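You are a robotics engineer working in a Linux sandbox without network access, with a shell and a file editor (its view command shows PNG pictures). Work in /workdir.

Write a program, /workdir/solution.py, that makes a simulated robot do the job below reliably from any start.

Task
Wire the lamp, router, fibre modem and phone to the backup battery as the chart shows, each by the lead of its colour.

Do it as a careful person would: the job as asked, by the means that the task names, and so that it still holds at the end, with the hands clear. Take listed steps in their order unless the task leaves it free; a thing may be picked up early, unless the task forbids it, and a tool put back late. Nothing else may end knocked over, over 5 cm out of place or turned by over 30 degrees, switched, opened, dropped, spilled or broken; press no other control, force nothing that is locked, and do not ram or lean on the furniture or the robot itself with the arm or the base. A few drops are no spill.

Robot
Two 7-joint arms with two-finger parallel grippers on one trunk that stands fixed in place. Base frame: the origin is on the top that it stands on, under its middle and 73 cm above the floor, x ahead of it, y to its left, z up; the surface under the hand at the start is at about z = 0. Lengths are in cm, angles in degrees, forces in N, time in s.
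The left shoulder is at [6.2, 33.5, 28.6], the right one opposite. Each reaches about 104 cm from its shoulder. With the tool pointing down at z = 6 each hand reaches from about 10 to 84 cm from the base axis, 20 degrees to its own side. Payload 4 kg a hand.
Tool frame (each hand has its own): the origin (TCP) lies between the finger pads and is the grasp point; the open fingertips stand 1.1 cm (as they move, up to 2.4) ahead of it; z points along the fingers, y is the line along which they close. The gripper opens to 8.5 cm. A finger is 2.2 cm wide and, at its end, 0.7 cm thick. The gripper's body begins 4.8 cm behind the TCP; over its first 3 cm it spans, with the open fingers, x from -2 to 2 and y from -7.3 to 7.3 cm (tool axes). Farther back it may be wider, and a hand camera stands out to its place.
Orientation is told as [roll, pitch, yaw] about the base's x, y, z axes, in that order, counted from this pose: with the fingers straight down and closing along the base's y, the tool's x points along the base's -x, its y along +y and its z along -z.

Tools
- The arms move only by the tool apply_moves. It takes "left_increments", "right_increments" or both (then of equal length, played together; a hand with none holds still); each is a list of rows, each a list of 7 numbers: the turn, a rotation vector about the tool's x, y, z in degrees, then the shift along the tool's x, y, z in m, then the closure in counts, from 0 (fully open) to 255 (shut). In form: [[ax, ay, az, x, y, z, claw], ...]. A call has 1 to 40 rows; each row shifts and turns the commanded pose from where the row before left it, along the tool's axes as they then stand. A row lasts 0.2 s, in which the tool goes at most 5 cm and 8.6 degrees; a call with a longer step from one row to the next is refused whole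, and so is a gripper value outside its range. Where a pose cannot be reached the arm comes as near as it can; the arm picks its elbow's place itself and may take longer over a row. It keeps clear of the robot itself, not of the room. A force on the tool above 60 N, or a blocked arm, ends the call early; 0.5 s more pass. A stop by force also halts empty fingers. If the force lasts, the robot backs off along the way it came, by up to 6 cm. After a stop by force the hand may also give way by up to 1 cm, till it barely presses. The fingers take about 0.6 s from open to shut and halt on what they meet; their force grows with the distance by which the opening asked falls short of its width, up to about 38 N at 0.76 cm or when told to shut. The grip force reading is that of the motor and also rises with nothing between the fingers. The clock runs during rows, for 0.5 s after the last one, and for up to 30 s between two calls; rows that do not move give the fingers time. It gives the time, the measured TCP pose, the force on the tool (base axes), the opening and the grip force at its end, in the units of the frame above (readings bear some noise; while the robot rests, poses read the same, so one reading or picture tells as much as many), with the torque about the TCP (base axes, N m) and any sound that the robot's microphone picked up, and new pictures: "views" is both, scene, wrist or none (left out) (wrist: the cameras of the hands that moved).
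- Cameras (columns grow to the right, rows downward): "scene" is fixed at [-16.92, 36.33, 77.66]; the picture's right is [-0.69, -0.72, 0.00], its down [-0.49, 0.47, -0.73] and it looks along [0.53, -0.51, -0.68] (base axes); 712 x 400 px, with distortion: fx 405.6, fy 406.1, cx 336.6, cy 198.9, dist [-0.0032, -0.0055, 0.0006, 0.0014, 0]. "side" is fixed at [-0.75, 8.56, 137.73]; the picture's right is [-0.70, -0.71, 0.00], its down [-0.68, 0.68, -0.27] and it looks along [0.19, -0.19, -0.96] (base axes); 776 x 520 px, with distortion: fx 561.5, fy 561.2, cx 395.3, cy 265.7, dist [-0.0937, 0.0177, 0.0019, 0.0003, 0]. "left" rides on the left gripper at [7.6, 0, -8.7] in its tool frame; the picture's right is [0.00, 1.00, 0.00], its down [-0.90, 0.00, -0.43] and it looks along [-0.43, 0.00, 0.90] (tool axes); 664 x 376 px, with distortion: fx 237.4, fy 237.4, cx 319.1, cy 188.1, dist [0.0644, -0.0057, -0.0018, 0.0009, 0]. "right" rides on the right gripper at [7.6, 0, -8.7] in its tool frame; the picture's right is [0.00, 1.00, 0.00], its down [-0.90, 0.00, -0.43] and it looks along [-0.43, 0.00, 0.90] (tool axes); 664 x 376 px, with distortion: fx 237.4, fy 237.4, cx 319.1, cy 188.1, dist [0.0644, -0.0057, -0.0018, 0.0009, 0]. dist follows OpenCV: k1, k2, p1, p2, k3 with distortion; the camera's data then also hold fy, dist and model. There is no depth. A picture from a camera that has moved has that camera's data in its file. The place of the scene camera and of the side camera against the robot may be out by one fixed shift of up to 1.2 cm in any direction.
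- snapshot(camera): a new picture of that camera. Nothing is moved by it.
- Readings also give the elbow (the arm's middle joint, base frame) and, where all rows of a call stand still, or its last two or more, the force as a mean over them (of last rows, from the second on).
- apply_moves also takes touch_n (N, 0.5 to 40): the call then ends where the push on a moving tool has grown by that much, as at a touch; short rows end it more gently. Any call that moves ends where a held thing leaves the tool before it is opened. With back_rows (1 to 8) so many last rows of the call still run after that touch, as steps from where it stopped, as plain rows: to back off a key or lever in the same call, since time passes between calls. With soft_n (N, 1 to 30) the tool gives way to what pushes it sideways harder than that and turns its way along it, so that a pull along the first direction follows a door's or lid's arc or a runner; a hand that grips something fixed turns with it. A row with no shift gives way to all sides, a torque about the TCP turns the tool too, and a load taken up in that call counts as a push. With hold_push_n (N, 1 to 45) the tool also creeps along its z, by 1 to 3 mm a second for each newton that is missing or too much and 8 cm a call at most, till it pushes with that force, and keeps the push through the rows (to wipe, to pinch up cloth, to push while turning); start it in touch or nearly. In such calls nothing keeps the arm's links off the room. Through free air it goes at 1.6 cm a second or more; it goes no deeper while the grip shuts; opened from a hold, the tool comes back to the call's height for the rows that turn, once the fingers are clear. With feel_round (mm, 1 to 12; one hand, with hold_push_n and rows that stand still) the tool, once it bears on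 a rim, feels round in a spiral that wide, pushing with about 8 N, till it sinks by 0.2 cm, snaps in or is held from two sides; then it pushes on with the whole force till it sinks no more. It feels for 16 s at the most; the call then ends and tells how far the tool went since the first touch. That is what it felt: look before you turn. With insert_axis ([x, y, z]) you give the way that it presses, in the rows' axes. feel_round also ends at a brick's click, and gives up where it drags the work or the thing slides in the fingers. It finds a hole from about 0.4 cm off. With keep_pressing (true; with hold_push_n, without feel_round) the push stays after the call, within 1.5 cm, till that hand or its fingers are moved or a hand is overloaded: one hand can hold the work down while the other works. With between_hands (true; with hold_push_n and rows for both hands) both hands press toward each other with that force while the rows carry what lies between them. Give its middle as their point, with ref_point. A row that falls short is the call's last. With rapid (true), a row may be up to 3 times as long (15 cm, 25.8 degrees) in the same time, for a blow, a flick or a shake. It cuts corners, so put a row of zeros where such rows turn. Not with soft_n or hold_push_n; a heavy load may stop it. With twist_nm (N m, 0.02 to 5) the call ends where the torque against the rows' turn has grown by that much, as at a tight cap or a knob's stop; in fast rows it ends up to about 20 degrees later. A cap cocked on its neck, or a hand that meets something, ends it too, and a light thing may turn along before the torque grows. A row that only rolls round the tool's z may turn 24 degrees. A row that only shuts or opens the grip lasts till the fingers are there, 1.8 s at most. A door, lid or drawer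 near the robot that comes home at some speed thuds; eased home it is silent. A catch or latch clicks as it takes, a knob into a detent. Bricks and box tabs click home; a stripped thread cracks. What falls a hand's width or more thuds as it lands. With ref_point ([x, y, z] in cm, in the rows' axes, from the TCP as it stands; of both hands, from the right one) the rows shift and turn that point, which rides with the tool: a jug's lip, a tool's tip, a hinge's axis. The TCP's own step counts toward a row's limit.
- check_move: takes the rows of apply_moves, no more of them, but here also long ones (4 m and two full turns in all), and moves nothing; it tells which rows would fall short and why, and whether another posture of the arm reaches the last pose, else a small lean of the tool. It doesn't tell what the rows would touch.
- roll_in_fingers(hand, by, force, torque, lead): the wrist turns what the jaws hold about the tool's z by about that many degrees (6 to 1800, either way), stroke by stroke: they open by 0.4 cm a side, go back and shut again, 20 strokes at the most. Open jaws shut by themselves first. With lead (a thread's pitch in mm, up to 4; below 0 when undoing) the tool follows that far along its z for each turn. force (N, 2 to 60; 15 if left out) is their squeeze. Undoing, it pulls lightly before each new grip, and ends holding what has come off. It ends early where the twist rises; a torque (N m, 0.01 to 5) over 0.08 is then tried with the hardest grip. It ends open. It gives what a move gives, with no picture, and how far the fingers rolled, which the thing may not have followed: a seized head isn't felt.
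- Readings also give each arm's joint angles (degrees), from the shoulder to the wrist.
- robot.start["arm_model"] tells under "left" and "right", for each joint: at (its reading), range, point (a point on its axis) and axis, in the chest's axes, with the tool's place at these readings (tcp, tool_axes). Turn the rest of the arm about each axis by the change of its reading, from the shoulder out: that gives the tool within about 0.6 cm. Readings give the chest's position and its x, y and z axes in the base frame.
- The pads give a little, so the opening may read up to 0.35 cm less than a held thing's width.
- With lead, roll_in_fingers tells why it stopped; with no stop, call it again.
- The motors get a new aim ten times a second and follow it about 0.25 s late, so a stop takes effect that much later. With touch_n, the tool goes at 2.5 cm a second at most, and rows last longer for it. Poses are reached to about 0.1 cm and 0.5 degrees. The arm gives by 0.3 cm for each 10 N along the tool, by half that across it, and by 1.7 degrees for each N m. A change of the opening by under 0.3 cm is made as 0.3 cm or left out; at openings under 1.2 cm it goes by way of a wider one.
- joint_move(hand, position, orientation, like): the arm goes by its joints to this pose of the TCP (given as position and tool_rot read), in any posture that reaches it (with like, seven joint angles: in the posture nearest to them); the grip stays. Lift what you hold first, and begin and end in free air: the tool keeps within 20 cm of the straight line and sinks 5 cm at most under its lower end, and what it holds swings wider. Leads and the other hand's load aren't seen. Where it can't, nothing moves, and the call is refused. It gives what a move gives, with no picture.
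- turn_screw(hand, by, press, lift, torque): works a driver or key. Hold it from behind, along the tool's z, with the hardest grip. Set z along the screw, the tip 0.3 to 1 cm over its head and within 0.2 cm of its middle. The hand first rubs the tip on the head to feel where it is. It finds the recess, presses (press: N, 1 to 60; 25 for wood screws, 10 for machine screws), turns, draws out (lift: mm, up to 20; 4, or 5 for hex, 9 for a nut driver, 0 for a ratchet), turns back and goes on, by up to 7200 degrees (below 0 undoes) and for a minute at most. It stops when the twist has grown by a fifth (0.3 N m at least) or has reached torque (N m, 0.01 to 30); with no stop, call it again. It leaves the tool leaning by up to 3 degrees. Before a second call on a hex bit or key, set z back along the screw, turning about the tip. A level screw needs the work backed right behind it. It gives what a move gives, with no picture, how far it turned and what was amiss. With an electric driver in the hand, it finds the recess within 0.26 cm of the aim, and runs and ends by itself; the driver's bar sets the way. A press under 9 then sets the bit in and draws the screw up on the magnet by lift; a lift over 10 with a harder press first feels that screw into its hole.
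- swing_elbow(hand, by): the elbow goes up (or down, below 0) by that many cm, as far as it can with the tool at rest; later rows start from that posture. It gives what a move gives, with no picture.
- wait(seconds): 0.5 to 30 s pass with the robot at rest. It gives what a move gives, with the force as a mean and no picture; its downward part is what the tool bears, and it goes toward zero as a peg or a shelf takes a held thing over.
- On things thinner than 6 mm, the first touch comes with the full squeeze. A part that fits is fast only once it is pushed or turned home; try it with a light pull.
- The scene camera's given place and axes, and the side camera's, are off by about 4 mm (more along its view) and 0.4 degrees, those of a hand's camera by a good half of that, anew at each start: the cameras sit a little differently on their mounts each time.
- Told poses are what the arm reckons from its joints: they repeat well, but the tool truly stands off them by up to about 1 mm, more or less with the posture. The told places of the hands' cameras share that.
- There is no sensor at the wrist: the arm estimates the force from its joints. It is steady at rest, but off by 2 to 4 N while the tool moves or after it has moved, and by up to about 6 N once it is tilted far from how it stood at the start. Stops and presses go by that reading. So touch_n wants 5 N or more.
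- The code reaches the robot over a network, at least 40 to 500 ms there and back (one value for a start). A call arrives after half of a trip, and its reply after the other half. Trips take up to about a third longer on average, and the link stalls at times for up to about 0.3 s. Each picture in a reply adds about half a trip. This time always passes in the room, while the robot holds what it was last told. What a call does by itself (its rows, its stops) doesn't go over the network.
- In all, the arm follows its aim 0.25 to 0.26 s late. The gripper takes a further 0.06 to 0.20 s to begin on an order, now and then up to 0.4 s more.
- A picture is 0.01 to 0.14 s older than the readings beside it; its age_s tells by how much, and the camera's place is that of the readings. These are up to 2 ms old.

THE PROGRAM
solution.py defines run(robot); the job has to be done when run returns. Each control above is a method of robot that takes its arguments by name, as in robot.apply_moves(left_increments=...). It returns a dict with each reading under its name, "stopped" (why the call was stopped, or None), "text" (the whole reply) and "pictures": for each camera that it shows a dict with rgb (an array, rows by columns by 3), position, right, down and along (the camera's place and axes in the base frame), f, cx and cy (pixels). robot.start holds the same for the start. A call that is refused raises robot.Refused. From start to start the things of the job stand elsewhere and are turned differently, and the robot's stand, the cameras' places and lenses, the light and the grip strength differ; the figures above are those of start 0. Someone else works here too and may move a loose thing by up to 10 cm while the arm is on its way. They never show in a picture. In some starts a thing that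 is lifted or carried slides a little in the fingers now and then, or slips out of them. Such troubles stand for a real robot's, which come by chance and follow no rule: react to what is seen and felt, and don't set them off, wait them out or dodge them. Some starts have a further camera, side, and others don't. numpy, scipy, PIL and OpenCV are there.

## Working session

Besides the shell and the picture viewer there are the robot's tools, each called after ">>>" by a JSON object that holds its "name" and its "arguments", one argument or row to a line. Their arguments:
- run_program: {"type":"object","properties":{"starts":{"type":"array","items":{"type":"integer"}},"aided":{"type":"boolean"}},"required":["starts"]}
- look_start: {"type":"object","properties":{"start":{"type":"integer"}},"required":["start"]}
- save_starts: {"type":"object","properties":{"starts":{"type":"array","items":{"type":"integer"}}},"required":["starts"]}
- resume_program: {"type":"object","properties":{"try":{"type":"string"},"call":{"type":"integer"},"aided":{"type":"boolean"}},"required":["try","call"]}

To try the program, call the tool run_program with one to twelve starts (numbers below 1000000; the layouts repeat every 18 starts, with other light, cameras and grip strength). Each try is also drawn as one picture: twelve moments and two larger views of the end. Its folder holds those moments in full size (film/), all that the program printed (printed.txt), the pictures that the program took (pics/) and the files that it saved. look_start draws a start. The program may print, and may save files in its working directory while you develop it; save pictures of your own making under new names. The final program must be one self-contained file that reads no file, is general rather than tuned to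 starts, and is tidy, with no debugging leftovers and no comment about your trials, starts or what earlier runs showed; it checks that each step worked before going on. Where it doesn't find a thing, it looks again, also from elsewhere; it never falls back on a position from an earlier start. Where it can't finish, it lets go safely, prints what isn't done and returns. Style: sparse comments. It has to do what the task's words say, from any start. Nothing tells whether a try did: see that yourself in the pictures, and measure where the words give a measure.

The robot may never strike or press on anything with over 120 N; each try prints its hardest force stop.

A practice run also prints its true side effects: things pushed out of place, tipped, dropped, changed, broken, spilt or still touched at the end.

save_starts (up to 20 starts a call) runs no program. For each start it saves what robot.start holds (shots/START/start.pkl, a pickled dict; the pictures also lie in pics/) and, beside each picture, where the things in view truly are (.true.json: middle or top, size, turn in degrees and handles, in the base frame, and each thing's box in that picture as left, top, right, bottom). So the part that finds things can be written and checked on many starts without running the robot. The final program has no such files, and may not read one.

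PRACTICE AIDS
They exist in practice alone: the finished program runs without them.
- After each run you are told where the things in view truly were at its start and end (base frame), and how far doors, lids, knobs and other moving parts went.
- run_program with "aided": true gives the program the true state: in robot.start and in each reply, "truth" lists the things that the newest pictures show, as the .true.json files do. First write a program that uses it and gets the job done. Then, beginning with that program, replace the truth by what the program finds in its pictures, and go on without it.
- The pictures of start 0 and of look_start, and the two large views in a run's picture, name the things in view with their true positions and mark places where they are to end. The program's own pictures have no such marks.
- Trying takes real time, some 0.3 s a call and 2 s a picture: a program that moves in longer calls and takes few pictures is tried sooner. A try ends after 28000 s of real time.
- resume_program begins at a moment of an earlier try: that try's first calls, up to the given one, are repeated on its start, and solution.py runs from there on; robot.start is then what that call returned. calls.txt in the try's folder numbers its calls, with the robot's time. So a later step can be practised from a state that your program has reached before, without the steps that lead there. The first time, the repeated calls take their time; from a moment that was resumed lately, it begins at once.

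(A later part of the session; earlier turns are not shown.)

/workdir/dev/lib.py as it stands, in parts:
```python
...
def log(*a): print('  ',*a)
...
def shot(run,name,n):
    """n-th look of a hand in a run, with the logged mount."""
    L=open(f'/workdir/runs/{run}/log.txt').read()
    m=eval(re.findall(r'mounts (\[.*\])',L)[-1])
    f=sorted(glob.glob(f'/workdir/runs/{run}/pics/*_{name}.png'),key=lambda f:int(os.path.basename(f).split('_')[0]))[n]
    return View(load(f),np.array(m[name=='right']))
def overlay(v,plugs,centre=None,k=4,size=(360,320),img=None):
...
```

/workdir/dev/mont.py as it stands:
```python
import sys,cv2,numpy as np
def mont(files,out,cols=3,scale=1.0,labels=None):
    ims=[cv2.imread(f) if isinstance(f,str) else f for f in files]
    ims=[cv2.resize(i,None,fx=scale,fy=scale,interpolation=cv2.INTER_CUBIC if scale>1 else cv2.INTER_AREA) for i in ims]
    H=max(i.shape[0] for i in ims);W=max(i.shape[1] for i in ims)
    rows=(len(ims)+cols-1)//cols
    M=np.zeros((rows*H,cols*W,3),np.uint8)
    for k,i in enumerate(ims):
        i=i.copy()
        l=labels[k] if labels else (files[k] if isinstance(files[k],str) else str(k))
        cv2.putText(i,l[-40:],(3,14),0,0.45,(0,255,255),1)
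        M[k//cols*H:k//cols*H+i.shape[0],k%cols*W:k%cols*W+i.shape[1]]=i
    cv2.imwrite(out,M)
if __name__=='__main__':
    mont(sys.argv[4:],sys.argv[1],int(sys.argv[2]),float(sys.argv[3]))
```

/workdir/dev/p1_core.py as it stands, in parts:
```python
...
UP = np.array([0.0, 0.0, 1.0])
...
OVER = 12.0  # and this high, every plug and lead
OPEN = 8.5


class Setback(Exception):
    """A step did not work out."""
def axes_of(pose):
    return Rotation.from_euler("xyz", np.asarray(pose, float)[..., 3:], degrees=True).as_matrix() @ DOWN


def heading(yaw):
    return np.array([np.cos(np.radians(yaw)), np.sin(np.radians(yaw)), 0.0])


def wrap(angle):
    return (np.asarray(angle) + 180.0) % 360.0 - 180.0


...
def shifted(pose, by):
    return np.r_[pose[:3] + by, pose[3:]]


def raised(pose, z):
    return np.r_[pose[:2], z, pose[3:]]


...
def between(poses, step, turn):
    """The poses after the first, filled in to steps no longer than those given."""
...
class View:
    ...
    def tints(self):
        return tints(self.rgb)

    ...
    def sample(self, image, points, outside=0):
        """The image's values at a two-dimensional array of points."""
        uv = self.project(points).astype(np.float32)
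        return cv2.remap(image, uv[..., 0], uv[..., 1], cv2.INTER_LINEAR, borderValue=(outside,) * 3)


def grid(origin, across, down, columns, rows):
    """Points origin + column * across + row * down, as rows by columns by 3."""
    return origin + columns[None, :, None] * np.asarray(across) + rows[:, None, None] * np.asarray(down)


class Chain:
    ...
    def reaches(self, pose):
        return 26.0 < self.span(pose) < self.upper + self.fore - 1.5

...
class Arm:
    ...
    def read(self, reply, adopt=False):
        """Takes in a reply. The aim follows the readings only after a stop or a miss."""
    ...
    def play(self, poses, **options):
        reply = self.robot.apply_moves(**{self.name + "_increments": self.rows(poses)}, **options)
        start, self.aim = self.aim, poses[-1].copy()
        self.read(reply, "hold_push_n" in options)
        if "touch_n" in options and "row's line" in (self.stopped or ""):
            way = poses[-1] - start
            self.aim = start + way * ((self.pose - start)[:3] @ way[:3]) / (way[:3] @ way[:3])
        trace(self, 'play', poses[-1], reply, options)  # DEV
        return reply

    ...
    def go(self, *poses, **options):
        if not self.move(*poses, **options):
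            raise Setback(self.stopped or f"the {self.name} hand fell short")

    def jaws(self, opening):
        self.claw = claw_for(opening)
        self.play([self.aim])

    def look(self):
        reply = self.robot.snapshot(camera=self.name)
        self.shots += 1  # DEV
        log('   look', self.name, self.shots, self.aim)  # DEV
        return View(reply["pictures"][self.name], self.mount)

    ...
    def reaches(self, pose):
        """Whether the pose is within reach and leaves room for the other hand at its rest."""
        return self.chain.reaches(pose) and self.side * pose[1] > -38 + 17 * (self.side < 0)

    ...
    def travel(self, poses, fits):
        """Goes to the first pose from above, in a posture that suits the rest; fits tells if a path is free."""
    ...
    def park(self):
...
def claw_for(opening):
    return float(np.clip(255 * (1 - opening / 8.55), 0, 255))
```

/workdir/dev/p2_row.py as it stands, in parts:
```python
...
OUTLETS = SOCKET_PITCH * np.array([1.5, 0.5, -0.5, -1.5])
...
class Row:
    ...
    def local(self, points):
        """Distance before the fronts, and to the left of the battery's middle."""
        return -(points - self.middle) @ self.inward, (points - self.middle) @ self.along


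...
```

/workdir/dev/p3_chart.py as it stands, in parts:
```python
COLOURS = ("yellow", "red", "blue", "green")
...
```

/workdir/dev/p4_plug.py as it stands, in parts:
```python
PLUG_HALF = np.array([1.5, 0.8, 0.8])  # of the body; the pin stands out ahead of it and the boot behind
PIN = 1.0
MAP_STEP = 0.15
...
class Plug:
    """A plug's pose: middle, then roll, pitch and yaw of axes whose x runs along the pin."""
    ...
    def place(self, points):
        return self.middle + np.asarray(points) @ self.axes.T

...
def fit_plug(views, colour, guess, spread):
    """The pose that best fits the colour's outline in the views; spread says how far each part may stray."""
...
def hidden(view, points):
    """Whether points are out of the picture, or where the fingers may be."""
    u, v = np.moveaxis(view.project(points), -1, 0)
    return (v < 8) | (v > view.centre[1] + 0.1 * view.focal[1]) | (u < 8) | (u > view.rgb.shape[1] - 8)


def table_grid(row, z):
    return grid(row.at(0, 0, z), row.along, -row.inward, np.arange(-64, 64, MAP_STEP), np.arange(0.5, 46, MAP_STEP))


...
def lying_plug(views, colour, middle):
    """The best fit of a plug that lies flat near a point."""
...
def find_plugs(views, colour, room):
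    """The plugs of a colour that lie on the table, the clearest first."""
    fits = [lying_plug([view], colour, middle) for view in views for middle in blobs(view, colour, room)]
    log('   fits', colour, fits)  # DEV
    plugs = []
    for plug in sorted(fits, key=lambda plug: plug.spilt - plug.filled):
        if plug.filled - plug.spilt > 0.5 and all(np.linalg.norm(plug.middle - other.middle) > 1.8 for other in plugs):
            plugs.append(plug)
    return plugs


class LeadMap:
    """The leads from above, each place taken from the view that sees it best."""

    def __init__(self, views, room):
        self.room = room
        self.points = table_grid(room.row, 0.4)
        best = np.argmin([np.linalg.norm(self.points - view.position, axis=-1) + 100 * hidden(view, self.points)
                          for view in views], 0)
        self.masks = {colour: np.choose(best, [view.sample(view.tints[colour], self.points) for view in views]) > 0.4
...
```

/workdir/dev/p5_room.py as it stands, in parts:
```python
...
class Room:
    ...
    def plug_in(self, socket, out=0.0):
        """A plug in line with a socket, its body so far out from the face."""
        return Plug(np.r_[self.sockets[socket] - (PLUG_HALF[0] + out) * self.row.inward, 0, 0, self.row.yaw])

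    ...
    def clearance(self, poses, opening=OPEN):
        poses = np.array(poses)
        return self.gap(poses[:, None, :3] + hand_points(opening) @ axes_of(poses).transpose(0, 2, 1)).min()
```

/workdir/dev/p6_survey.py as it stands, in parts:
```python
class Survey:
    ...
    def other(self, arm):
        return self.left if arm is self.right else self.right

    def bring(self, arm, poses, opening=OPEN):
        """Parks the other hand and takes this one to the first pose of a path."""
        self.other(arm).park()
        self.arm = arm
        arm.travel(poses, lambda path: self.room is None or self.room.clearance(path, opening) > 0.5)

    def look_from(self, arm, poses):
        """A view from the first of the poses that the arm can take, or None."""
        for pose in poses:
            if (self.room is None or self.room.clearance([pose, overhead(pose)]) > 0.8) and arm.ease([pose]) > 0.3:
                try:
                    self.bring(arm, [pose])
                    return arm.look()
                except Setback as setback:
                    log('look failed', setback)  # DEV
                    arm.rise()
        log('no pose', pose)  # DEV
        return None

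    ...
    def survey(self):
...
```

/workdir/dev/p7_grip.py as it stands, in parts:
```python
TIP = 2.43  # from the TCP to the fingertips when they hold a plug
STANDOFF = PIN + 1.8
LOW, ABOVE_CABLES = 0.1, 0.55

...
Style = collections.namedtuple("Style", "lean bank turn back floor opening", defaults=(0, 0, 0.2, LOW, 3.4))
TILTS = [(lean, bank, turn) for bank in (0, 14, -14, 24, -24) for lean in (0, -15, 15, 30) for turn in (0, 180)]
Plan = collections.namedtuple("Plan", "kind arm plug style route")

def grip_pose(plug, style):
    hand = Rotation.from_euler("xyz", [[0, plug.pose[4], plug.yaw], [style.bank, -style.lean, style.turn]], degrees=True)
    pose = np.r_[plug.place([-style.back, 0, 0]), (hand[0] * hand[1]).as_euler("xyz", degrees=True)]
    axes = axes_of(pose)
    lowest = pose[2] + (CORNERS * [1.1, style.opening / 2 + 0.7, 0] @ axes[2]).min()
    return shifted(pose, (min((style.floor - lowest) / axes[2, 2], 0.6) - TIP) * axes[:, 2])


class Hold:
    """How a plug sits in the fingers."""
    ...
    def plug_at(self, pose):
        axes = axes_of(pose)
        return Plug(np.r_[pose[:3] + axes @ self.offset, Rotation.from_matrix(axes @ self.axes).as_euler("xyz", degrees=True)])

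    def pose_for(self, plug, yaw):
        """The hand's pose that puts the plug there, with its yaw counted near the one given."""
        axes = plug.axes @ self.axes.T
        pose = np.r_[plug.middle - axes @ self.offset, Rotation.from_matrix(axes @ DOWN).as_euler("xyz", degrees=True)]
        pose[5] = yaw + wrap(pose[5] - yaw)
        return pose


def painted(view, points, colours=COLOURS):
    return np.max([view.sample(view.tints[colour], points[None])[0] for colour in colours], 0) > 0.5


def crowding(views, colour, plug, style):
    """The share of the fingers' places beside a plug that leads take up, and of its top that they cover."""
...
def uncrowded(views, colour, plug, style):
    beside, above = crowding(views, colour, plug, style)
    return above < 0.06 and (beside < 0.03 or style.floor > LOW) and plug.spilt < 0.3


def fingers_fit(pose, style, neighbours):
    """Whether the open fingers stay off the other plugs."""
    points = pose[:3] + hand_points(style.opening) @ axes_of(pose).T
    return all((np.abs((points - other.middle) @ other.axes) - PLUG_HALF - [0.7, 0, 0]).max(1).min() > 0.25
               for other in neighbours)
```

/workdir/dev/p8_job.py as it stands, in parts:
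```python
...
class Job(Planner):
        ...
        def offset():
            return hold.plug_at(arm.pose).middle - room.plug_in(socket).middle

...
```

View /workdir/view/m.png

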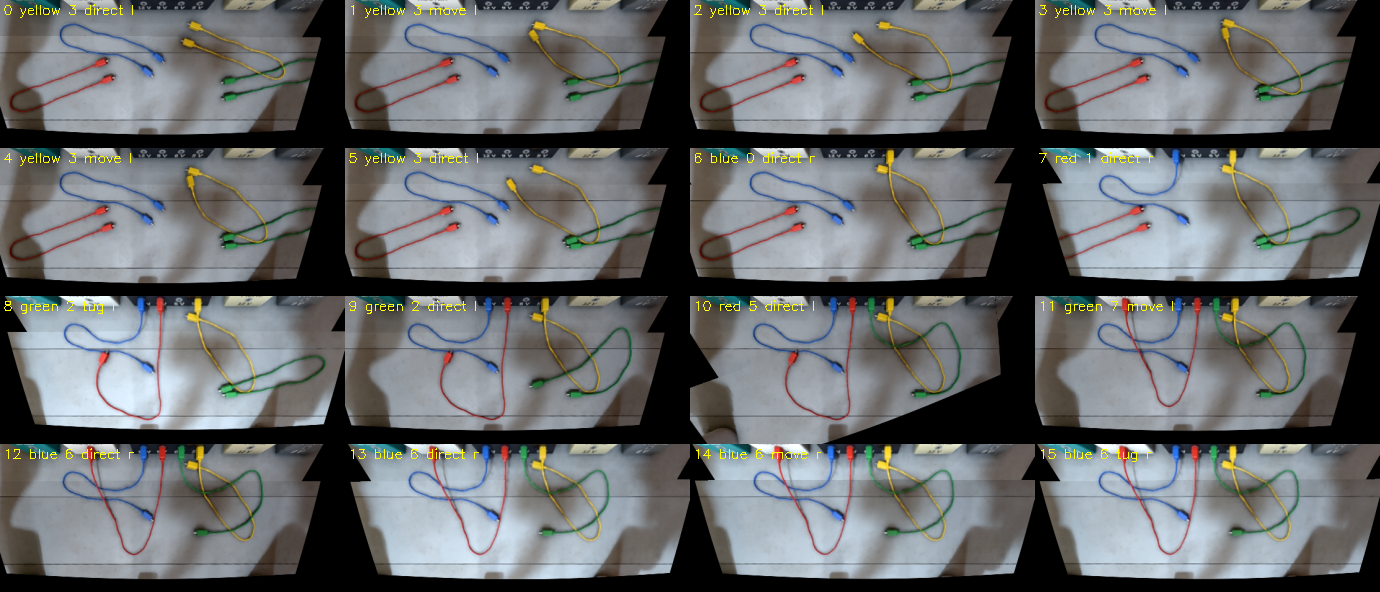

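```bash
cd /workdir; cat >> dev/lib.py <<'E'
def block(run,i): return open(f'/workdir/runs/{run}/log.txt').read().split('\nROUND')[1:][i]
def looks(run,i): return [shot(run,n,int(j)) for n,j in re.findall(r'look (\w+) (\d+)',block(run,i))]
def tintim(v):
    t=v.tints; return np.clip(sum(t[n][...,None]*np.array(col) for n,col in zip(COLOURS,[(255,255,0),(255,60,60),(60,120,255),(0,255,0)])),0,255).astype(np.uint8)
def crop(v,c=(319,200),k=2,size=(300,360),img=None): return overlay(v,[],c,k,size,img)
E
cat > dev/x.py <<'E'
exec(open('/workdir/dev/lib.py').read())
vs=[looks('008_start3',0)[-1],looks('008_start0',1)[-2],looks('008_start0',1)[-1],looks('008_start0',8)[-1]]
mont([crop(v,(319,230),2.4,(330,330)) for v in vs]+[crop(v,(319,230),2.4,(330,330),img=tintim(v)) for v in vs],'/workdir/view/m.png',4)
for r,i,n in ('008_start3',12,6),('008_start0',16,9),('008_start0',19,9): print('\n'.join(l[:260] for l in block(r,i).split('\n')[-n:])); print()
E
python3 dev/x.py
```

```text
low Plug([28.21, -0.75, 0.8, 0.0, 0.0, -128.29] f0.87 s0.00) free Plug([28.2, -0.75, 0.79, -2.44, 2.07, -128.76] f0.87 s0.00)
   t593 r play [28.82 0.03 4.85|0 -11 -128] err [-0.25 0.07 0.18|-0.3 0.1 0.3] F [-0.7 -0.1 3.9] w3.43 q[42 42 -19 103 15 49 -17]  
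   t595 r play [28.56 -0.30 2.70|0 -11 -128] err [-0.30 0.02 0.10|-0.3 0.1 0.3] F [-0.7 -0.4 1.7] w3.43 q[43 44 -18 104 16 45 -18] {'touch_n': 8} 
SETBACK a finger met something beside the blue plug
   t596 r play [28.56 -0.30 2.70|0 -11 -128] err [-0.29 0.02 0.08|-0.3 0.1 0.3] F [-0.9 -0.6 1.8] w2.83 q[43 44 -18 104 16 45 -18]  
   t597 r play [29.04 0.30 6.62|0 -11 -128] err [-0.31 -0.01 0.19|-0.3 0.2 0.3] F [0.4 -0.1 1.9] w2.83 q[42 40 -20 102 14 51 -16]  

   t609 r play [36.22 -20.10 4.63|0 0 13] err [-0.01 0.00 -0.01|0.1 0.1 -0.1] F [2.4 1.5 0.4] w1.98 q[-8 39 -42 127 50 33 120]  
   t611 r play [36.22 -20.10 2.43|0 0 13] err [0.02 -0.01 -0.02|0.1 0.1 -0.1] F [-0.5 1.8 0.6] w1.98 q[-4 41 -38 128 55 29 115] {'touch_n': 8} 
   t612 r play [36.22 -20.10 2.43|0 0 13] err [0.04 -0.04 -0.01|0.1 0.0 -0.2] F [0.6 0.2 -0.3] w0.15 q[-4 41 -38 128 55 29 115]  
   t614 r play [20.46 -9.53 13.00|0 0 13] err [15.82 -10.95 -7.92|0.6 1.4 -0.1] F [4.0 0.6 -11.5] w0.19 q[-10 39 -45 126 48 36 123]  ['stops so far: 1, the hardest at 95 N', 'stopped in row 4 (right hand): the force on the tool passed its limit at 95 N (the re
SETBACK stopped in row 4 (right hand): the force on the tool passed its limit at 95 N (the readings are from after the stop); the commanded pose is now the measured one
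   t616 r play [32.95 -20.48 5.50|1 1 13] err [2.33 0.14 -0.16|-0.1 -2.0 -0.9] F [44.2 0.0 -23.7] w0.19 q[-8 37 -43 129 50 32 118]  ['stops so far: 1, the hardest at 95 N']
   t617 r play [32.95 -20.48 2.68|1 1 13] err [2.97 0.21 2.33|-0.1 -2.9 -1.2] F [17.3 -0.3 -10.5] w0.19 q[-8 37 -42 129 52 31 117] {'touch_n': 7} ['stops so far: 1, the hardest at 95 N', "stopped in row 3 (right hand): the force on the tool changed by as much 
   t619 r play [35.40 -20.33 5.47|0 -1 12] err [0.76 0.04 -0.62|-0.1 -1.0 -0.6] F [1.4 1.2 1.3] w2.81 q[-7 37 -41 129 52 30 116]  ['stops so far: 1, the hardest at 95 N']
   t620 r play [36.05 -20.34 8.85|0 -2 11] err [-0.92 0.05 0.40|0.1 0.6 0.6] F [0.1 0.7 -0.9] w2.81 q[-14 32 -51 128 42 38 124]  ['stops so far: 1, the hardest at 95 N']

   t718 l play [36.60 -20.04 5.30|0 -11 -0] err [-0.21 -0.17 0.99|0.0 -0.6 0.1] F [-7.4 2.2 16.0] w1.6 q[46 59 -42 73 53 64 82]  ['stops so far: 1, the hardest at 95 N']
SETBACK the left hand fell short
   t718 l play [32.95 -20.21 5.50|0 -12 0] err [0.26 0.22 -0.89|0.1 0.6 -0.1] F [-1.4 -1.8 0.6] w1.6 q[48 59 -41 77 54 61 78]  ['stops so far: 1, the hardest at 95 N']
   t720 l play [32.95 -20.21 2.68|0 -12 0] err [-0.01 -0.03 0.15|-0.3 0.1 0.1] F [-0.1 -2.1 2.2] w1.6 q[48 60 -41 78 56 60 75] {'touch_n': 7} ['stops so far: 1, the hardest at 95 N']
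   t721 l play [32.95 -20.21 2.68|0 -12 0] err [-0.04 0.04 -0.04|-0.3 0.1 0.1] F [-1.0 -0.9 -0.5] w2.77 q[48 61 -41 78 56 59 75]  ['stops so far: 1, the hardest at 95 N']
   t722 l play [32.15 -20.21 6.60|0 -12 0] err [-0.06 0.02 0.01|0.0 0.0 -0.2] F [-1.0 0.3 -0.1] w2.81 q[48 57 -43 77 54 63 77]  ['stops so far: 1, the hardest at 95 N']
   t725 l play [32.00 -18.21 31.00|0 0 0] err [-0.04 0.03 -0.14|-0.1 0.3 -0.1] F [0.3 -1.3 -1.6] w2.77 q[44 46 -54 50 36 96 98]  ['stops so far: 1, the hardest at 95 N']
   t728 l joint [32.00 38.00 31.00|0 0 100] err [-0.03 -0.04 -0.08|0.2 0.0 0.1] F [0.1 -1.1 -1.1] w2.81 q[-11 -5 0 111 0 74 91] [-10.  -6.   0. 111.  -0.  74.  90.] ['stops so far: 1, the hardest at 95 N']
```

View /workdir/view/m.png

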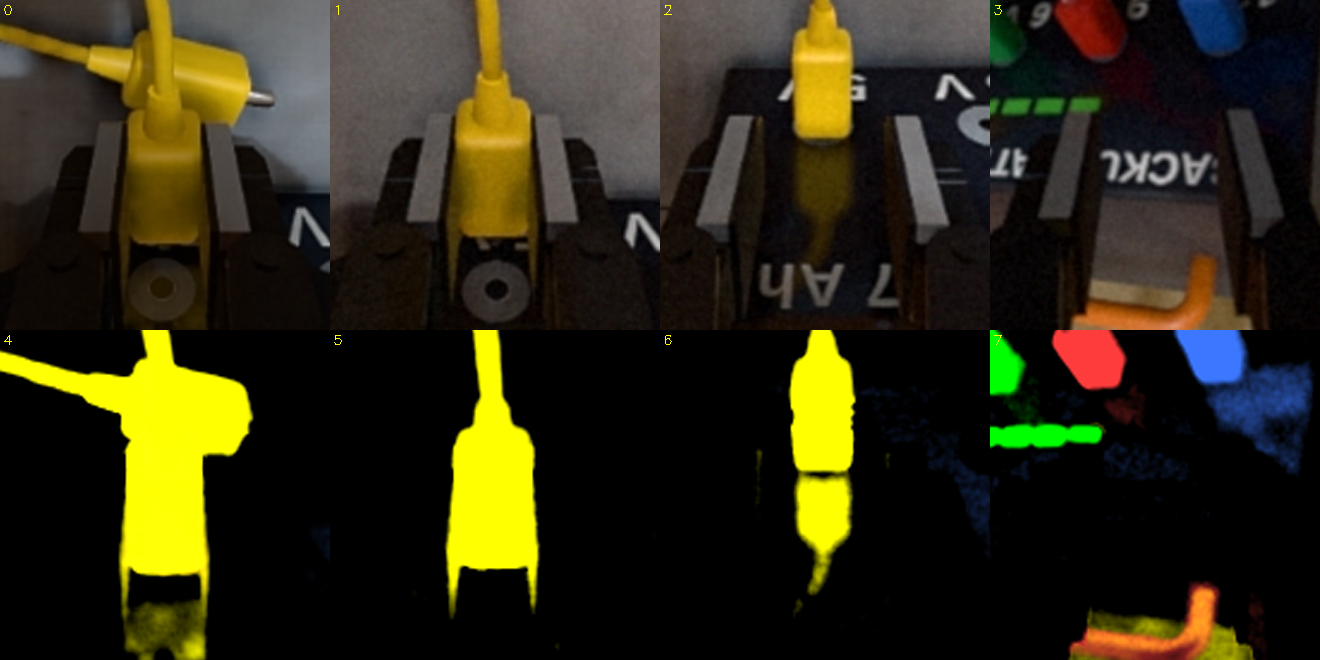

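```bash
cd /workdir; python3 - <<'E'
s=open('dev/p1_core.py').read()
s=s.replace('''            raise Setback(self.stopped or f"the {self.name} hand fell short")
''','''            raise Setback(self.stopped or f"the {self.name} hand fell short")
        self.aim += 0.4 * (self.pose - self.aim)  # keeps the reckoning of the aim from drifting
''')
s=s.replace('''        start, self.aim = self.aim, poses[-1].copy()
        self.read(reply, "hold_push_n" in options)
        if "touch_n" in options and "row's line" in (self.stopped or ""):
            way = poses[-1] - start
            self.aim = start + way * ((self.pose - start)[:3] @ way[:3]) / (way[:3] @ way[:3])
''','''        path, self.aim = [self.aim, *poses], poses[-1].copy()
        self.read(reply, "hold_push_n" in options)
        if "row's line" in (self.stopped or ""):
            self.aim = min(between(path, 0.02, 0.5), key=self.off)
''')
open('dev/p1_core.py','w').write(s)

s=open('dev/p4_plug.py').read()
a=s.index("class LeadMap")
s=s[:a]+'''def overhang(view, colour, plug, end):
    """Seen from behind and above, how far the body's front (1) or rear (-1) edge lies beyond where it should."""
    along, lines = np.arange(-0.3, 3.0, 0.02), np.array([-0.3, 0.3] if end > 0 else [-0.58, 0.58])
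    forward, sideways, up = plug.axes.T
    tint = view.sample(view.tints[colour], grid(plug.middle + end * 0.73 * up, end * forward, sideways, along, lines))
    bare = np.c_[ndimage.gaussian_filter1d(tint, 2) < 0.5, [True, True]]
    return along[0] + 0.02 * bare.argmax(1).min() - 1.43


def sideways(view, colour, plug):
    """How far to its left the front half of a plug's top lies."""
    offsets = np.arange(-1.3, 1.31, 0.02)
    tint = view.sample(view.tints[colour], grid(plug.place([0, 0, 0.6]), *plug.axes.T[:2], np.arange(0.2, 1.0, 0.1), offsets))
    return offsets @ tint.mean(1) / (tint.mean(1).sum() + 1e-6)


class LeadMap:
    """The leads from above, each place taken from the view that sees it best."""

    def __init__(self, views, room):
        self.room = room
        points = table_grid(room.row, 0.5)
        self.corner = np.array(room.row.local(points[0, 0]))
        best = np.argmin([np.linalg.norm(points - view.position, axis=-1) + 100 * hidden(view, points) for view in views], 0)
        self.tints = {colour: np.choose(best, [view.sample(view.tints[colour], points) for view in views]) for colour in COLOURS}
        self.any = (np.max(list(self.tints.values()), 0) > 0.4).astype(np.float32)

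    def read(self, layer, points, outside=0.0):
        cells = np.array([values - start for values, start in zip(self.room.row.local(points), self.corner)]) / MAP_STEP
        return ndimage.map_coordinates(layer, cells, order=1, cval=outside)

    def clutter(self, points):
        return self.read(self.any, points, 1.0).mean()

    def follow(self, colour, point, yaw, length):
        """Points 0.5 cm apart along a cable, across short gaps, for as far as it shows."""
        turns, track, lost = np.arange(-36, 37, 4), [], 0
        while len(track) < 2 * length and lost < 5:
            ways = np.array([heading(yaw + turn) for turn in turns])
            ahead = point + np.multiply.outer([0.5, 0.8, 1.2, 1.6], ways)
            own = self.read(self.tints[colour], ahead).mean(0)
            best = np.argmax(own - 0.005 * np.abs(turns))
            lost = 0 if own[best] > 0.2 else lost + 1
            point, yaw = point + 0.5 * ways[best], yaw + 0.7 * turns[best]
            track.append(point)
        return track[:len(track) - lost]

    def handles(self, track):
        """Stretches of a track that fingers can take, as poses pointing to its start, with their distances from it."""
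        sides = [[x, side * y, 0] for x in np.arange(-1.3, 1.4, 0.2) for y in np.arange(0.7, 1.9, 0.15) for side in (-1, 1)]
        found = []
        for k in range(2, min(len(track) - 2, 30), 2):
            way = track[k - 2] - track[k + 2]
            handle = Plug([*track[k][:2], 0.4, 0, 0, np.degrees(np.arctan2(way[1], way[0]))])
            found.append((0.5 * k + 60 * self.clutter(handle.place(sides)), handle, 0.5 * k))
        return found


'''
s=s.replace('''    plugs = []
    for plug in sorted(fits''','''    plugs = []
    for plug in sorted(fits''')
open('dev/p4_plug.py','w').write(s)

s=open('dev/p6_survey.py').read()
s=s.replace('''                    self.bring(arm, [pose])
''','''                    self.bring(arm, [pose], arm.width)
                    if arm.claw:
                        arm.jaws(OPEN + 1)
''').replace("def bring(self, arm, poses, opening=OPEN)","def bring(self, arm, poses, opening)")
open('dev/p6_survey.py','w').write(s)
s=open('dev/p7_grip.py').read()
s=s.replace('''def grip_pose''','''def drawn_back(pose, by):
    return shifted(pose, -by * axes_of(pose)[:, 2])


def grip_pose''').replace("return shifted(pose, (min((style.floor - lowest) / axes[2, 2], 0.6) - TIP) * axes[:, 2])","return drawn_back(pose, TIP - min((style.floor - lowest) / axes[2, 2], 0.6))")
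s=s.replace("LOW, ABOVE","HOVER = 10.5\nSNAG = 14  # a carry ends where the lead pulls this hard, in N\nLOW, ABOVE")
open('dev/p7_grip.py','w').write(s)
E
cat > dev/p8_plan.py <<'E'
class Planner(Survey):
    """Looks over the leads and works out how to take the next plug."""

    def __init__(self, robot):
        super().__init__(robot)
        self.wiring = {}
        self.table, self.plugs, self.map = [], {}, None

    def ends(self, colour):
        return [socket for socket in self.wiring[colour] if socket in self.room.seated]

    def before(self, plug):
        return self.room.row.local(plug.middle)[0]

    def look_over(self, arm, aside):
        row = self.room.row
        for before, z, lean in (13, 28, -14), (10, 26, 2):
            view = self.look_from(arm, (row.pose(before, aside, z, lean, arm.side * yaw) for yaw in (0, 20, -20, 40, -40)))
            if view is not None:
                self.table.append(view)
        if not self.table:
            raise Setback("the table could not be looked over")
        self.plugs = {colour: find_plugs(self.table, colour, self.room)[:2 - len(self.ends(colour))]
                      if len(self.ends(colour)) < 2 else [] for colour in COLOURS}
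        self.map = LeadMap(self.table, self.room)
        log('plugs', self.plugs)  # DEV

    def search(self, colour):
        """Looks from the sides as well while a loose plug of the colour is missing."""
        for arm in self.arm, self.other(self.arm):
            if len(self.plugs[colour]) + len(self.ends(colour)) < 2:
                self.look_over(arm, 26 * arm.side)

    def routes(self, colour, start, end):
        """Ways to carry a plug between two poses that keep clear of the row and within the lead's length."""
        row = self.room.row
        far = np.linalg.norm((end - start)[:3]) > 28
        anchors = [self.room.plug_in(socket).middle for socket in self.ends(colour)]
        for height, retreat in itertools.product((13, 19, 24), (0, 4)):
            lifted, above = [raised(shifted(pose, -row.inward * np.clip(10 - row.local(pose[:3])[0], 0, 2 + retreat)), height)
                             for pose in (start, end)]
            middle = raised(shifted((lifted + above) / 2, -row.inward * retreat), max(height, 24 * far))
            route = [drawn_back(start, 4), lifted, middle, above, end]
            if (all(np.linalg.norm(pose[:3] - anchor) < 48.5 for pose in route for anchor in anchors)
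                    and self.room.clearance(between(route[:-1], 2.0, 10.0), 1.6) > 0.4):
                yield route

    def carrier(self, colour, plug, style, goal):
        """The arm and the route that take a plug to a goal most easily, or None."""
        pose = grip_pose(plug, style)
        end = Hold(pose, plug).pose_for(goal, pose[5])
        best = (0.15, None)
        for arm in self.arm, self.other(self.arm):
            if min(arm.ease([pose]), arm.ease([end])) > best[0]:
                for route in self.routes(colour, pose, end):
                    ease = arm.ease([drawn_back(pose, HOVER), pose, *route])
                    if ease > 0.5:
                        return arm, route
                    if ease > best[0]:
                        best = (ease, (arm, route))
        return best[1]

    def fits(self, plug, style):
        """Whether the hand has room for this grip."""
        pose = grip_pose(plug, style)
        others = [other for plugs in self.plugs.values() for other in plugs
                  if np.linalg.norm(other.middle - plug.middle) > 1.2]
        return (fingers_fit(pose, style, others)
                and self.room.clearance([drawn_back(pose, by) for by in np.linspace(0, HOVER, 6)], style.opening) > 0.25)

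    def free_spots(self, colour, socket, plug, ahead):
        """Bare places to lay down a plug that lies so far ahead of the grip, from which it can go to its socket."""
        row, spots = self.room.row, []
        patch = grid(np.zeros(3), [1, 0, 0], [0, 1, 0], np.arange(-3.5, 3.6, 0.25), np.arange(-3.5, 3.6, 0.25))
        for before, aside, share in itertools.product(range(9, 24, 2), range(-21, 22, 3), (0, 0.5, 1)):
            spot = Plug(np.r_[row.at(before, aside, PLUG_HALF[2]), 0, 0, plug.yaw + share * wrap(row.yaw - plug.yaw)])
            move = np.linalg.norm(spot.place([-ahead, 0, 0]) - plug.middle)
            if move > 5:
                spots.append((200 * self.map.clutter(spot.place(patch)) + 0.3 * move + 0.3 * abs(aside) + 2 * share, spot))
        spots = [spot for _, spot in sorted(spots, key=lambda entry: entry[0])[:40]]
        goal = self.room.plug_in(socket, STANDOFF)
        good = list(itertools.islice((spot for spot in spots if self.carrier(colour, spot, Style(LEANS[0]), goal)), 4))
        return [Plug([*spot.place([-ahead, 0, 0])[:2], plug.middle[2], *spot.pose[3:]]) for spot in good + spots[:5]]

    def plan_direct(self, colour, socket, plugs):
        for floor, plug, lean, opening in itertools.product((LOW, ABOVE_CABLES), plugs, LEANS, (3.4, 2.6)):
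            style = Style(lean, floor=floor, opening=opening)
            if uncrowded(self.table, colour, plug, style) and self.fits(plug, style):
                if way := self.carrier(colour, plug, style, self.room.plug_in(socket, STANDOFF)):
                    return Plan("direct", way[0], plug, style, way[1])

    def plan_shift(self, kind, colour, socket, plug, ahead, styles):
        spots = None
        for style in styles:
            if self.fits(plug, style) and any(arm.ease([grip_pose(plug, style)]) > 0.3 for arm in self.arms):
                spots = spots or self.free_spots(colour, socket, plug, ahead)
                for spot in spots:
                    if way := self.carrier(colour, plug, style, spot):
                        return Plan(kind, way[0], plug, style, way[1])

    def plan_move(self, colour, socket, plugs):
        for plug, floor in itertools.product(plugs, (LOW, ABOVE_CABLES)):
            if uncrowded(self.table, colour, plug, Style(0, floor=floor, opening=2.6)):
                styles = (Style(*tilt, floor=floor, opening=2.6) for tilt in TILTS)
                if plan := self.plan_shift("move", colour, socket, plug, 0, styles):
                    return plan

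    def plan_tug(self, colour, socket, plugs):
        tracks = [self.map.follow(colour, plug.place([-2, 0, 0]), plug.yaw + 180, 16) for plug in plugs]
        if not any(len(track) > 6 for track in tracks):
            starts = [self.room.plug_in(end, 3).middle for end in self.ends(colour)]
            tracks = [self.map.follow(colour, start, self.room.row.yaw + 180, 58)[:40:-1] for start in starts]
        handles = sorted((handle for track in tracks for handle in self.map.handles(track)), key=lambda entry: entry[0])
        for _, handle, distance in handles[:10]:
            styles = (Style(*tilt, back=0, floor=0, opening=2.0) for tilt in TILTS if abs(tilt[1]) < 20)
            if plan := self.plan_shift("tug", colour, socket, handle, min(distance + 2, 7), styles):
                return plan

    def plan(self, colour, socket, failures):
        """Straight to the socket if possible; else the plug is first moved, or tugged free by its cable.

        A plug close before the row goes first, as the seated plugs would later be in its way."""
        plugs = sorted(self.plugs[colour], key=self.before)
        choices = [plugs[:1], plugs[1:]] if len(plugs) > 1 and self.before(plugs[0]) < 8 and failures < 3 else [plugs]
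        ways = [self.plan_direct, self.plan_move, self.plan_tug]
        first = (0, 0, 1, 2)[failures % 4]
        for choice, way in itertools.product(choices, ways[first:] + ways[:first]):
            if plan := way(colour, socket, choice):
                return plan
        raise Setback(f"no {colour} plug can be taken hold of")


E
rm dev/p8_job.py; cat > dev/p9_job.py <<'E'
class Job(Planner):
    def near(self, pose, away=0.0):
        """A pose drawn back along the fingers, with its yaw counted as the hand's is."""
        pose = drawn_back(pose, away)
        pose[5] = self.arm.aim[5] + wrap(pose[5] - self.arm.aim[5])
        return pose

    def side_view(self):
        """A view from beside the hand's place, which shows a plug's height and tilt."""
        arm, back = self.arm, self.arm.aim.copy()
        for reach, drop in (10, 3), (-10, 3), (7, 0), (-7, 0):
            aside = shifted(back, reach * heading(back[5] + 90) - drop * UP)
            if (arm.reaches(aside) and self.room.clearance(between([back, aside], 2.0, 10.0), arm.width) > 0.8
                    and arm.chain.ease(arm.joints[None], [back, aside])[0] > 0.3):
                arm.go(aside)
                view = arm.look()
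                arm.go(back)
                return [view]
        return []

    def locate(self, colour, plan):
        """The plug's pose from close by, with the hand ending just over it."""
        arm, views = self.arm, [self.arm.look()]
        plug = lying_plug(views, colour, plan.plug.middle)
        log('high', plug, np.round(crowding(views, colour, plug, plan.style), 2))  # DEV
        if (plug.filled - plug.spilt < 0.45 or np.linalg.norm(plug.middle - plan.plug.middle) > 1.2
                or abs(wrap(plug.yaw - plan.plug.yaw)) > 25):
            raise Setback(f"the {colour} plug is not where it was")
        side = self.side_view()
        arm.go(self.near(grip_pose(plug, plan.style), 3.5), touch_n=10)
        views += side + [arm.look()]
        free = fit_plug(views, colour, plug.pose, [0.5, 0.5, 0.5, 10, 10 * len(side), 10])
        plug = fit_plug(views, colour, plug.pose, [0.5, 0.5, 0, 0, 0, 10])
        log('low', plug, 'free', free)  # DEV
        if free.filled - free.spilt < 0.45:
            raise Setback(f"the {colour} plug has moved")
        return Plug(free.pose * [1, 1, 1, 0, 1, 1]) if free.middle[2] > 0.95 or abs(free.pose[4]) > 7 else plug

    def locate_cable(self, colour, plan):
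        view = self.arm.look()
        offsets = np.arange(-0.9, 0.91, 0.05)
        tint = view.sample(view.tints[colour], grid(plan.plug.middle, *plan.plug.axes.T[:2], np.arange(-1, 1.1, 0.1), offsets))
        profile = ndimage.gaussian_filter1d(tint.mean(1), 3)
        if profile.max() < 0.3:
            raise Setback(f"the {colour} lead is not where it was")
        return Plug(shifted(plan.plug.pose, offsets[profile.argmax()] * plan.plug.axes[:, 1]))

    def pick(self, colour, plan):
        """Takes the plug or its cable, and returns how it sits in the fingers."""
        arm, style = plan.arm, plan.style
        pose = grip_pose(plan.plug, style)
        self.bring(arm, [drawn_back(pose, HOVER), pose, *plan.route], style.opening)
        plug = self.locate_cable(colour, plan) if plan.kind == "tug" else self.locate(colour, plan)
        pose = self.near(grip_pose(plug, style))
        arm.go(self.near(pose, 2.5), touch_n=10)
        arm.move(pose, step=0.4, touch_n=8)
        if arm.off(pose) > 0.35:
            raise Setback(f"a finger met something beside the {colour} plug")
        arm.jaws(0)
        least, most = {"direct": (1.35, 1.8), "move": (1.0, 2.4), "tug": (0.05, 2.0)}[plan.kind]
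        if not least < arm.width < most:
            raise Setback(f"the fingers did not close on the {colour} plug alone")
        return Hold(arm.pose, plug)

    def let_go(self):
        self.arm.jaws(min(max(self.arm.width + 0.3, 2.0), 2.8) if self.arm.width < 1 else 2.8)
        self.arm.move(self.near(self.arm.aim, 6.0), touch_n=SNAG)

    def lay_down(self, pose):
        self.arm.move(raised(pose, pose[2] + 2), touch_n=SNAG)
        self.arm.move(raised(self.arm.aim, pose[2] + 0.1), step=0.4, touch_n=7)
        self.let_go()

    def push_home(self, gap):
        """Pushes the held plug in, harder if the gap left before the face stays open."""
        for force in 28, 44:
            self.arm.move(shifted(self.arm.aim, (0.6 + force / 12) * self.room.row.inward), step=0.25, touch_n=force)
            log('pushed', force, [round(-gap(), 2)])  # DEV
            if gap() < 0.15:
                return True
        return False

    def insert(self, colour, socket, hold, edge):
        """From the standoff: lines the pin up, feels for the hole if it meets the rim, and pushes it home."""
        arm, room, inward = self.arm, self.room, self.room.row.inward
        miss = np.zeros(3)

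        def at(out):
            return shifted(hold.pose_for(room.plug_in(socket, out), arm.aim[5]), miss)

        def gap():
            return (room.plug_in(socket).middle - hold.plug_at(arm.pose).middle) @ inward

        def pin_off():
            off = hold.plug_at(arm.pose).place([PLUG_HALF[0] + PIN / 2, 0, 0]) - room.sockets[socket]
            return off - inward * (off @ inward)

        arm.go(at(STANDOFF), touch_n=SNAG)
        view, plug = arm.look(), hold.plug_at(arm.pose)
        slide = overhang(view, colour, plug, 1) - edge
        log('inhand', np.array([sideways(view, colour, plug), edge, slide]))  # DEV
        if abs(slide) > 0.35:
            raise Setback(f"the {colour} plug slid in the fingers")
        hold.offset[1] = np.clip(sideways(view, colour, plug), -0.25, 0.25)
        arm.go(at(PIN + 0.5), touch_n=SNAG)
        miss -= 0.4 * pin_off()
        arm.move(at(PIN + 0.3), at(-0.1), step=0.2, touch_n=6)
        log('touch', pin_off() - gap() * inward)  # DEV
        if gap() > 0.75:
            arm.play([arm.aim] * 2, hold_push_n=10, feel_round=5, insert_axis=(inward @ axes_of(arm.aim)).tolist())
            log('felt', pin_off() - gap() * inward)  # DEV
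            if gap() > 0.75:
                arm.move(at(STANDOFF), touch_n=30)
                raise Setback(f"the {colour} plug missed its socket")
            miss = pin_off()
            arm.move(at(gap()))
        if not self.push_home(gap):
            arm.move(at(STANDOFF), step=0.4, touch_n=45)
            raise Setback(f"the {colour} plug would not go home")
        self.let_go()
        room.seated.add(socket)
        self.confirm(colour, socket, arm.look())

    def stands_out(self, colour, socket, view):
        """How far a plug stands out of its socket, or None if it is not there."""
        home = self.room.plug_in(socket)
        out = overhang(view, colour, home, -1)
        there = painted(view, home.place([[x, y, 0] for x in (-1.0, -0.5, 0, 0.5) for y in (-0.3, 0, 0.3)]), [colour]).mean()
        log('seated', [round(float(out), 2)], f'f{there:.2f}')  # DEV
        return out if there > 0.7 else None

    def confirm(self, colour, socket, view):
        out = self.stands_out(colour, socket, view)
        if out is None:
            self.room.seated.discard(socket)
            raise Setback(f"the {colour} plug is not in its socket")

    def carry_out(self, colour, socket, plan):
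        arm, hold = plan.arm, self.pick(colour, plan)
        turn = np.r_[np.zeros(5), 360 * np.round((arm.aim[5] - plan.route[0][5]) / 360)]
        route = [pose + turn for pose in plan.route]
        if plan.kind == "direct":
            edge = overhang(arm.look(), colour, hold.plug_at(arm.pose), 1)
            arm.go(*route[:-1], touch_n=SNAG)
            self.insert(colour, socket, hold, edge)
        else:
            arm.go(*route[:-1], touch_n=SNAG)
            self.lay_down(route[-1])

    def recover(self):
        """Lays down whatever the hand holds, well before the row, and lifts the hand."""
        arm, row = self.arm, self.room.row
        if arm.claw == 255 and arm.width > 0.05:
            pose = shifted(arm.aim, -row.inward * max(9.5 - row.local(arm.aim[:3])[0], 0))
            while not arm.chain.reaches(raised(pose, 3)) and pose[4] < 10:
                pose[4] += 4
            arm.move(pose, touch_n=SNAG)
            self.lay_down(raised(arm.aim, TIP + 0.2))
        elif arm.aim[2] < OVER:
            self.let_go()

    def next_step(self, failures):
        """The battery's ends come first, beginning with the plugs nearest the row; then the shortest ways."""
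        def rank(step):
            colour, socket = step
            if socket < len(OUTLETS):
                return failures[colour] // 4, 0, min(map(self.before, self.plugs[colour]), default=99)
            ways = [np.linalg.norm(plug.middle - self.room.sockets[socket]) for plug in self.plugs[colour]]
            return failures[colour] // 4, 1, min(ways, default=99)

        return min(self.missing(), key=rank)

    def missing(self):
        return [(colour, socket) for colour, sockets in self.wiring.items() for socket in sockets
                if socket not in self.room.seated]

    def work(self):
        self.wiring = self.survey()
        failures = collections.Counter()
        for _ in range(20):
            if not self.missing():
                return
            colour = None
            try:
                log('ROUND')  # DEV
                self.table = []
                self.look_over(self.arm, 4 * self.arm.side)
                colour, socket = self.next_step(failures)
                log('CONNECT', colour, socket)  # DEV
                self.search(colour)
                t0 = time.process_time()  # DEV
                plan = self.plan(colour, socket, failures[colour])
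                log('plan', plan.kind, plan.arm.name, plan.plug, tuple(plan.style), f'{time.process_time() - t0:.1f}s')  # DEV
                self.carry_out(colour, socket, plan)
                failures[colour] = 0
            except Setback as setback:
                log('SETBACK', setback)  # DEV
                failures[colour] += 1
                self.recover()


def run(robot):
    job = Job(robot)
    try:
        job.work()
    except Setback as setback:
        print("Not done:", setback)
    for arm in job.arms:
        arm.park()
    print(sorted(job.room.seated))
E
python3 - <<'E'
s=open('/workdir/dev/p7_grip.py').read()
s=s.replace("HOVER = 10.5\n","HOVER = 10.5\nLEANS = (11, 8)  # enough to keep the wrist off the devices\n")
open('/workdir/dev/p7_grip.py','w').write(s)
s=open('/workdir/dev/p6_survey.py').read()
s=s.replace('''        self.arm = arm
        arm.travel(poses, lambda path: self.room is None or self.room.clearance(path, opening) > 0.5)''','''        self.arm = arm
        if opening < arm.width:
            arm.claw = claw_for(opening)
        arm.travel(poses, lambda path: self.room is None or self.room.clearance(path, min(opening, arm.width)) > 0.5)
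        if abs(opening - arm.width) > 0.3:
            arm.jaws(opening)''').replace('''                    self.bring(arm, [pose], arm.width)
                    if arm.claw:
                        arm.jaws(OPEN + 1)
''','''                    self.bring(arm, [pose], OPEN)
''')
open('/workdir/dev/p6_survey.py','w').write(s)
s=open('/workdir/dev/p1_core.py').read()
s=s.replace("OPEN = 8.5\n","OPEN = 8.55\n").replace("opening / 8.55","opening / OPEN")
open('/workdir/dev/p1_core.py','w').write(s)
s=open('/workdir/dev/rep.py').read()
s=s.replace("n(x).split(',')[0] for a,x in g(r'pushed (\\d+) \\[(.*?)\\]')","n(x.replace('np.float64','')) for a,x in g(r'pushed (\\d+) \\[(.*?)\\]')")
open('/workdir/dev/rep.py','w').write(s)
E
dev/build.sh
```

```text
1333 ../solution.py
```

>>> {"name": "run_program", "arguments": {
  "starts": [3,0,5,9]
}}

```text
start 3: the program ran to its end; ended at 926 s after 440 calls; force stops 11, the hardest at 86 N; side effects: none; picture: runs/009_start3/film.png
truly, at the start (base frame, cm): yellow lead middle [33.0, -29.0, 0.3]; yellow plug middle [36.6, -12.6, 0.8], turned 159.0 degrees; yellow plug middle [41.4, -14.6, 0.8], turned 65.0 degrees; red lead middle [22.7, 27.1, 0.3]; red plug middle [26.0, 10.7, 0.8], turned 112.0 degrees; red plug middle [30.9, 12.5, 0.8], turned 109.0 degrees; blue lead middle [36.6, 12.6, 0.3]; blue plug middle [28.3, -0.8, 0.8], turned 60.0 degrees; blue plug middle [32.4, -4.0, 0.8], turned 63.0 degrees; green lead middle [27.0, -40.6, 0.4]; green plug middle [20.9, -24.6, 0.8], turned 94.0 degrees; green plug middle [25.6, -24.5, 0.8], turned -78.0 degrees
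truly, at the end (base frame, cm): yellow lead middle [33.8, 7.2, 1.3]; yellow plug middle [45.0, 29.5, 3.5], turned -6.0 degrees; yellow plug middle [44.9, -15.0, 3.4], turned 0.0 degrees; red lead middle [29.3, 4.3, 1.0]; red plug middle [45.0, -5.0, 3.5], turned -162.0 degrees; red plug middle [45.0, 14.0, 3.5], turned 166.0 degrees; blue lead middle [30.0, -14.0, 4.2]; blue plug middle [44.8, -28.4, 3.6], turned -40.0 degrees; blue plug middle [40.1, -3.4, 0.8], turned -84.0 degrees; green lead middle [34.5, -27.6, 3.7]; green plug middle [44.8, -43.5, 3.5], turned 81.0 degrees; green plug middle [43.3, -13.4, 1.7], turned 58.0 degrees
[0, 1, 2, 3, 4, 5, 6, 7]

start 0: the program crashed; ended at 392 s after 174 calls; force stops 0; side effects: bk red lead b is still touched; picture: runs/009_start0/film.png
truly, at the start (base frame, cm): yellow lead middle [24.5, -41.9, 0.4]; yellow plug middle [30.6, -25.7, 0.8], turned -118.0 degrees; yellow plug middle [34.7, -29.6, 0.8], turned -106.0 degrees; red lead middle [29.3, 6.4, 0.3]; red plug middle [27.3, -10.1, 0.8], turned 94.0 degrees; red plug middle [32.5, -10.0, 0.8], turned 84.0 degrees; blue lead middle [35.7, 12.7, 0.3]; blue plug middle [31.0, -2.9, 0.8], turned -147.0 degrees; blue plug middle [36.1, -3.9, 0.8], turned 68.0 degrees; green lead middle [24.2, -33.9, 0.3]; green plug middle [14.6, -20.1, 0.8], turned 146.0 degrees; green plug middle [19.3, -18.0, 0.8], turned 171.0 degrees
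truly, at the end (base frame, cm): yellow lead middle [26.8, -31.8, 1.0]; yellow plug middle [30.6, -23.3, 0.8], turned -159.0 degrees; yellow plug middle [40.0, -20.0, 3.5], turned 54.0 degrees; red lead middle [28.9, 2.7, 0.8]; red plug middle [27.2, -10.2, 0.8], turned 66.0 degrees; red plug middle [39.6, -10.0, 3.5], turned 16.0 degrees; blue lead middle [28.0, 6.4, 0.5]; blue plug middle [30.9, -4.1, 0.8], turned 72.0 degrees; blue plug middle [22.7, -12.2, 0.8], turned -140.0 degrees; green lead middle [23.9, -34.0, 0.3]; green plug middle [14.6, -20.1, 0.8], turned 176.0 degrees; green plug middle [19.3, -18.0, 0.8], turned 145.0 degrees
Traceback (most recent call last):
  File "solution.py", line 1328, in run
    job.work()
    ~~~~~~~~^^
  File "solution.py", line 1317, in work
    self.carry_out(colour, socket, plan)
    ~~~~~~~~~~~~~~^^^^^^^^^^^^^^^^^^^^^^
  File "solution.py", line 1268, in carry_out
    self.insert(colour, socket, hold, edge)
    ~~~~~~~~~~~^^^^^^^^^^^^^^^^^^^^^^^^^^^^
  File "solution.py", line 1240, in insert
    if not self.push_home(gap):
           ~~~~~~~~~~~~~~^^^^^
  File "solution.py", line 1200, in push_home
    self.arm.move(shifted(self.arm.aim, (0.6 + force / 12) * self.room.row.inward), step=0.25, touch_n=force)
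    ~~~~~~~~~~~~~^^^^^^^^^^^^^^^^^^^^^^^^^^^^^^^^^^^^^^^^^^^^^^^^^^^^^^^^^^^^^^^^^^^^^^^^^^^^^^^^^^^^^^^^^^^^
  File "solution.py", line 236, in move
    self.play(path[i:i + 40], **options)
    ~~~~~~~~~^^^^^^^^^^^^^^^^^^^^^^^^^^^
  File "solution.py", line 224, in play
    reply = self.robot.apply_moves(**{self.name + "_increments": self.rows(poses)}, **options)
Refused: 44 is not a number from 0.5 to 40

start 5: the program ran to its end; ended at 983 s after 527 calls; force stops 0; side effects: none; picture: runs/009_start5/film.png
truly, at the start (base frame, cm): yellow lead middle [31.8, -27.1, 0.4]; yellow plug middle [33.1, -10.6, 0.8], turned -102.0 degrees; yellow plug middle [38.3, -11.6, 0.8], turned -76.0 degrees; red lead middle [25.4, 19.9, 0.5]; red plug middle [19.6, 4.3, 0.8], turned 45.0 degrees; red plug middle [24.7, 3.1, 0.8], turned -100.0 degrees; blue lead middle [26.7, 19.8, 0.3]; blue plug middle [29.1, 2.4, 0.8], turned 102.0 degrees; blue plug middle [34.1, 5.9, 0.8], turned 123.0 degrees; green lead middle [33.2, -25.0, 0.4]; green plug middle [21.5, -13.2, 0.8], turned 154.0 degrees; green plug middle [25.6, -10.0, 0.8], turned 146.0 degrees
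truly, at the end (base frame, cm): yellow lead middle [32.5, -25.6, 0.8]; yellow plug middle [33.1, -10.6, 0.8], turned -102.0 degrees; yellow plug middle [45.0, -15.0, 3.5], turned 87.0 degrees; red lead middle [25.5, 19.9, 0.3]; red plug middle [19.6, 4.3, 0.8], turned 60.0 degrees; red plug middle [24.7, 3.1, 0.8], turned -101.0 degrees; blue lead middle [31.6, 16.2, 0.4]; blue plug middle [29.1, 2.3, 0.8], turned 179.0 degrees; blue plug middle [37.8, -0.2, 0.8], turned -87.0 degrees; green lead middle [32.8, -25.2, 0.3]; green plug middle [21.5, -13.2, 0.8], turned -166.0 degrees; green plug middle [25.6, -10.0, 0.8], turned 153.0 degrees
[3]

start 9: the program ran to its end; ended at 964 s after 472 calls; force stops 0; side effects: none; picture: runs/009_start9/film.png
truly, at the start (base frame, cm): yellow lead middle [27.6, -37.8, 0.3]; yellow plug middle [32.6, -20.9, 0.8], turned 47.0 degrees; yellow plug middle [36.6, -25.5, 0.8], turned -171.0 degrees; red lead middle [34.5, 5.2, 0.3]; red plug middle [36.4, -6.2, 0.8], turned 41.0 degrees; red plug middle [40.6, -9.2, 0.8], turned 66.0 degrees; blue lead middle [39.4, 21.9, 0.3]; blue plug middle [35.8, 7.0, 0.8], turned 59.0 degrees; blue plug middle [40.5, 4.8, 0.8], turned 81.0 degrees; green lead middle [24.9, -38.1, 0.5]; green plug middle [23.1, -21.5, 0.8], turned 52.0 degrees; green plug middle [28.3, -21.9, 0.8], turned -88.0 degrees
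truly, at the end (base frame, cm): yellow lead middle [32.7, -28.8, 0.7]; yellow plug middle [45.0, -15.0, 3.5], turned 14.0 degrees; yellow plug middle [39.0, -23.2, 0.8], turned -169.0 degrees; red lead middle [36.6, 0.1, 0.7]; red plug middle [43.6, -4.7, 2.5], turned 86.0 degrees; red plug middle [28.2, -13.4, 0.8], turned 16.0 degrees; blue lead middle [26.0, 5.3, 0.4]; blue plug middle [24.0, -10.6, 0.8], turned 27.0 degrees; blue plug middle [21.7, -10.0, 0.9], turned -132.0 degrees; green lead middle [30.1, -25.4, 1.0]; green plug middle [22.0, -18.8, 0.8], turned -22.0 degrees; green plug middle [45.0, -10.0, 3.5], turned 92.0 degrees
[1, 2, 3]
```

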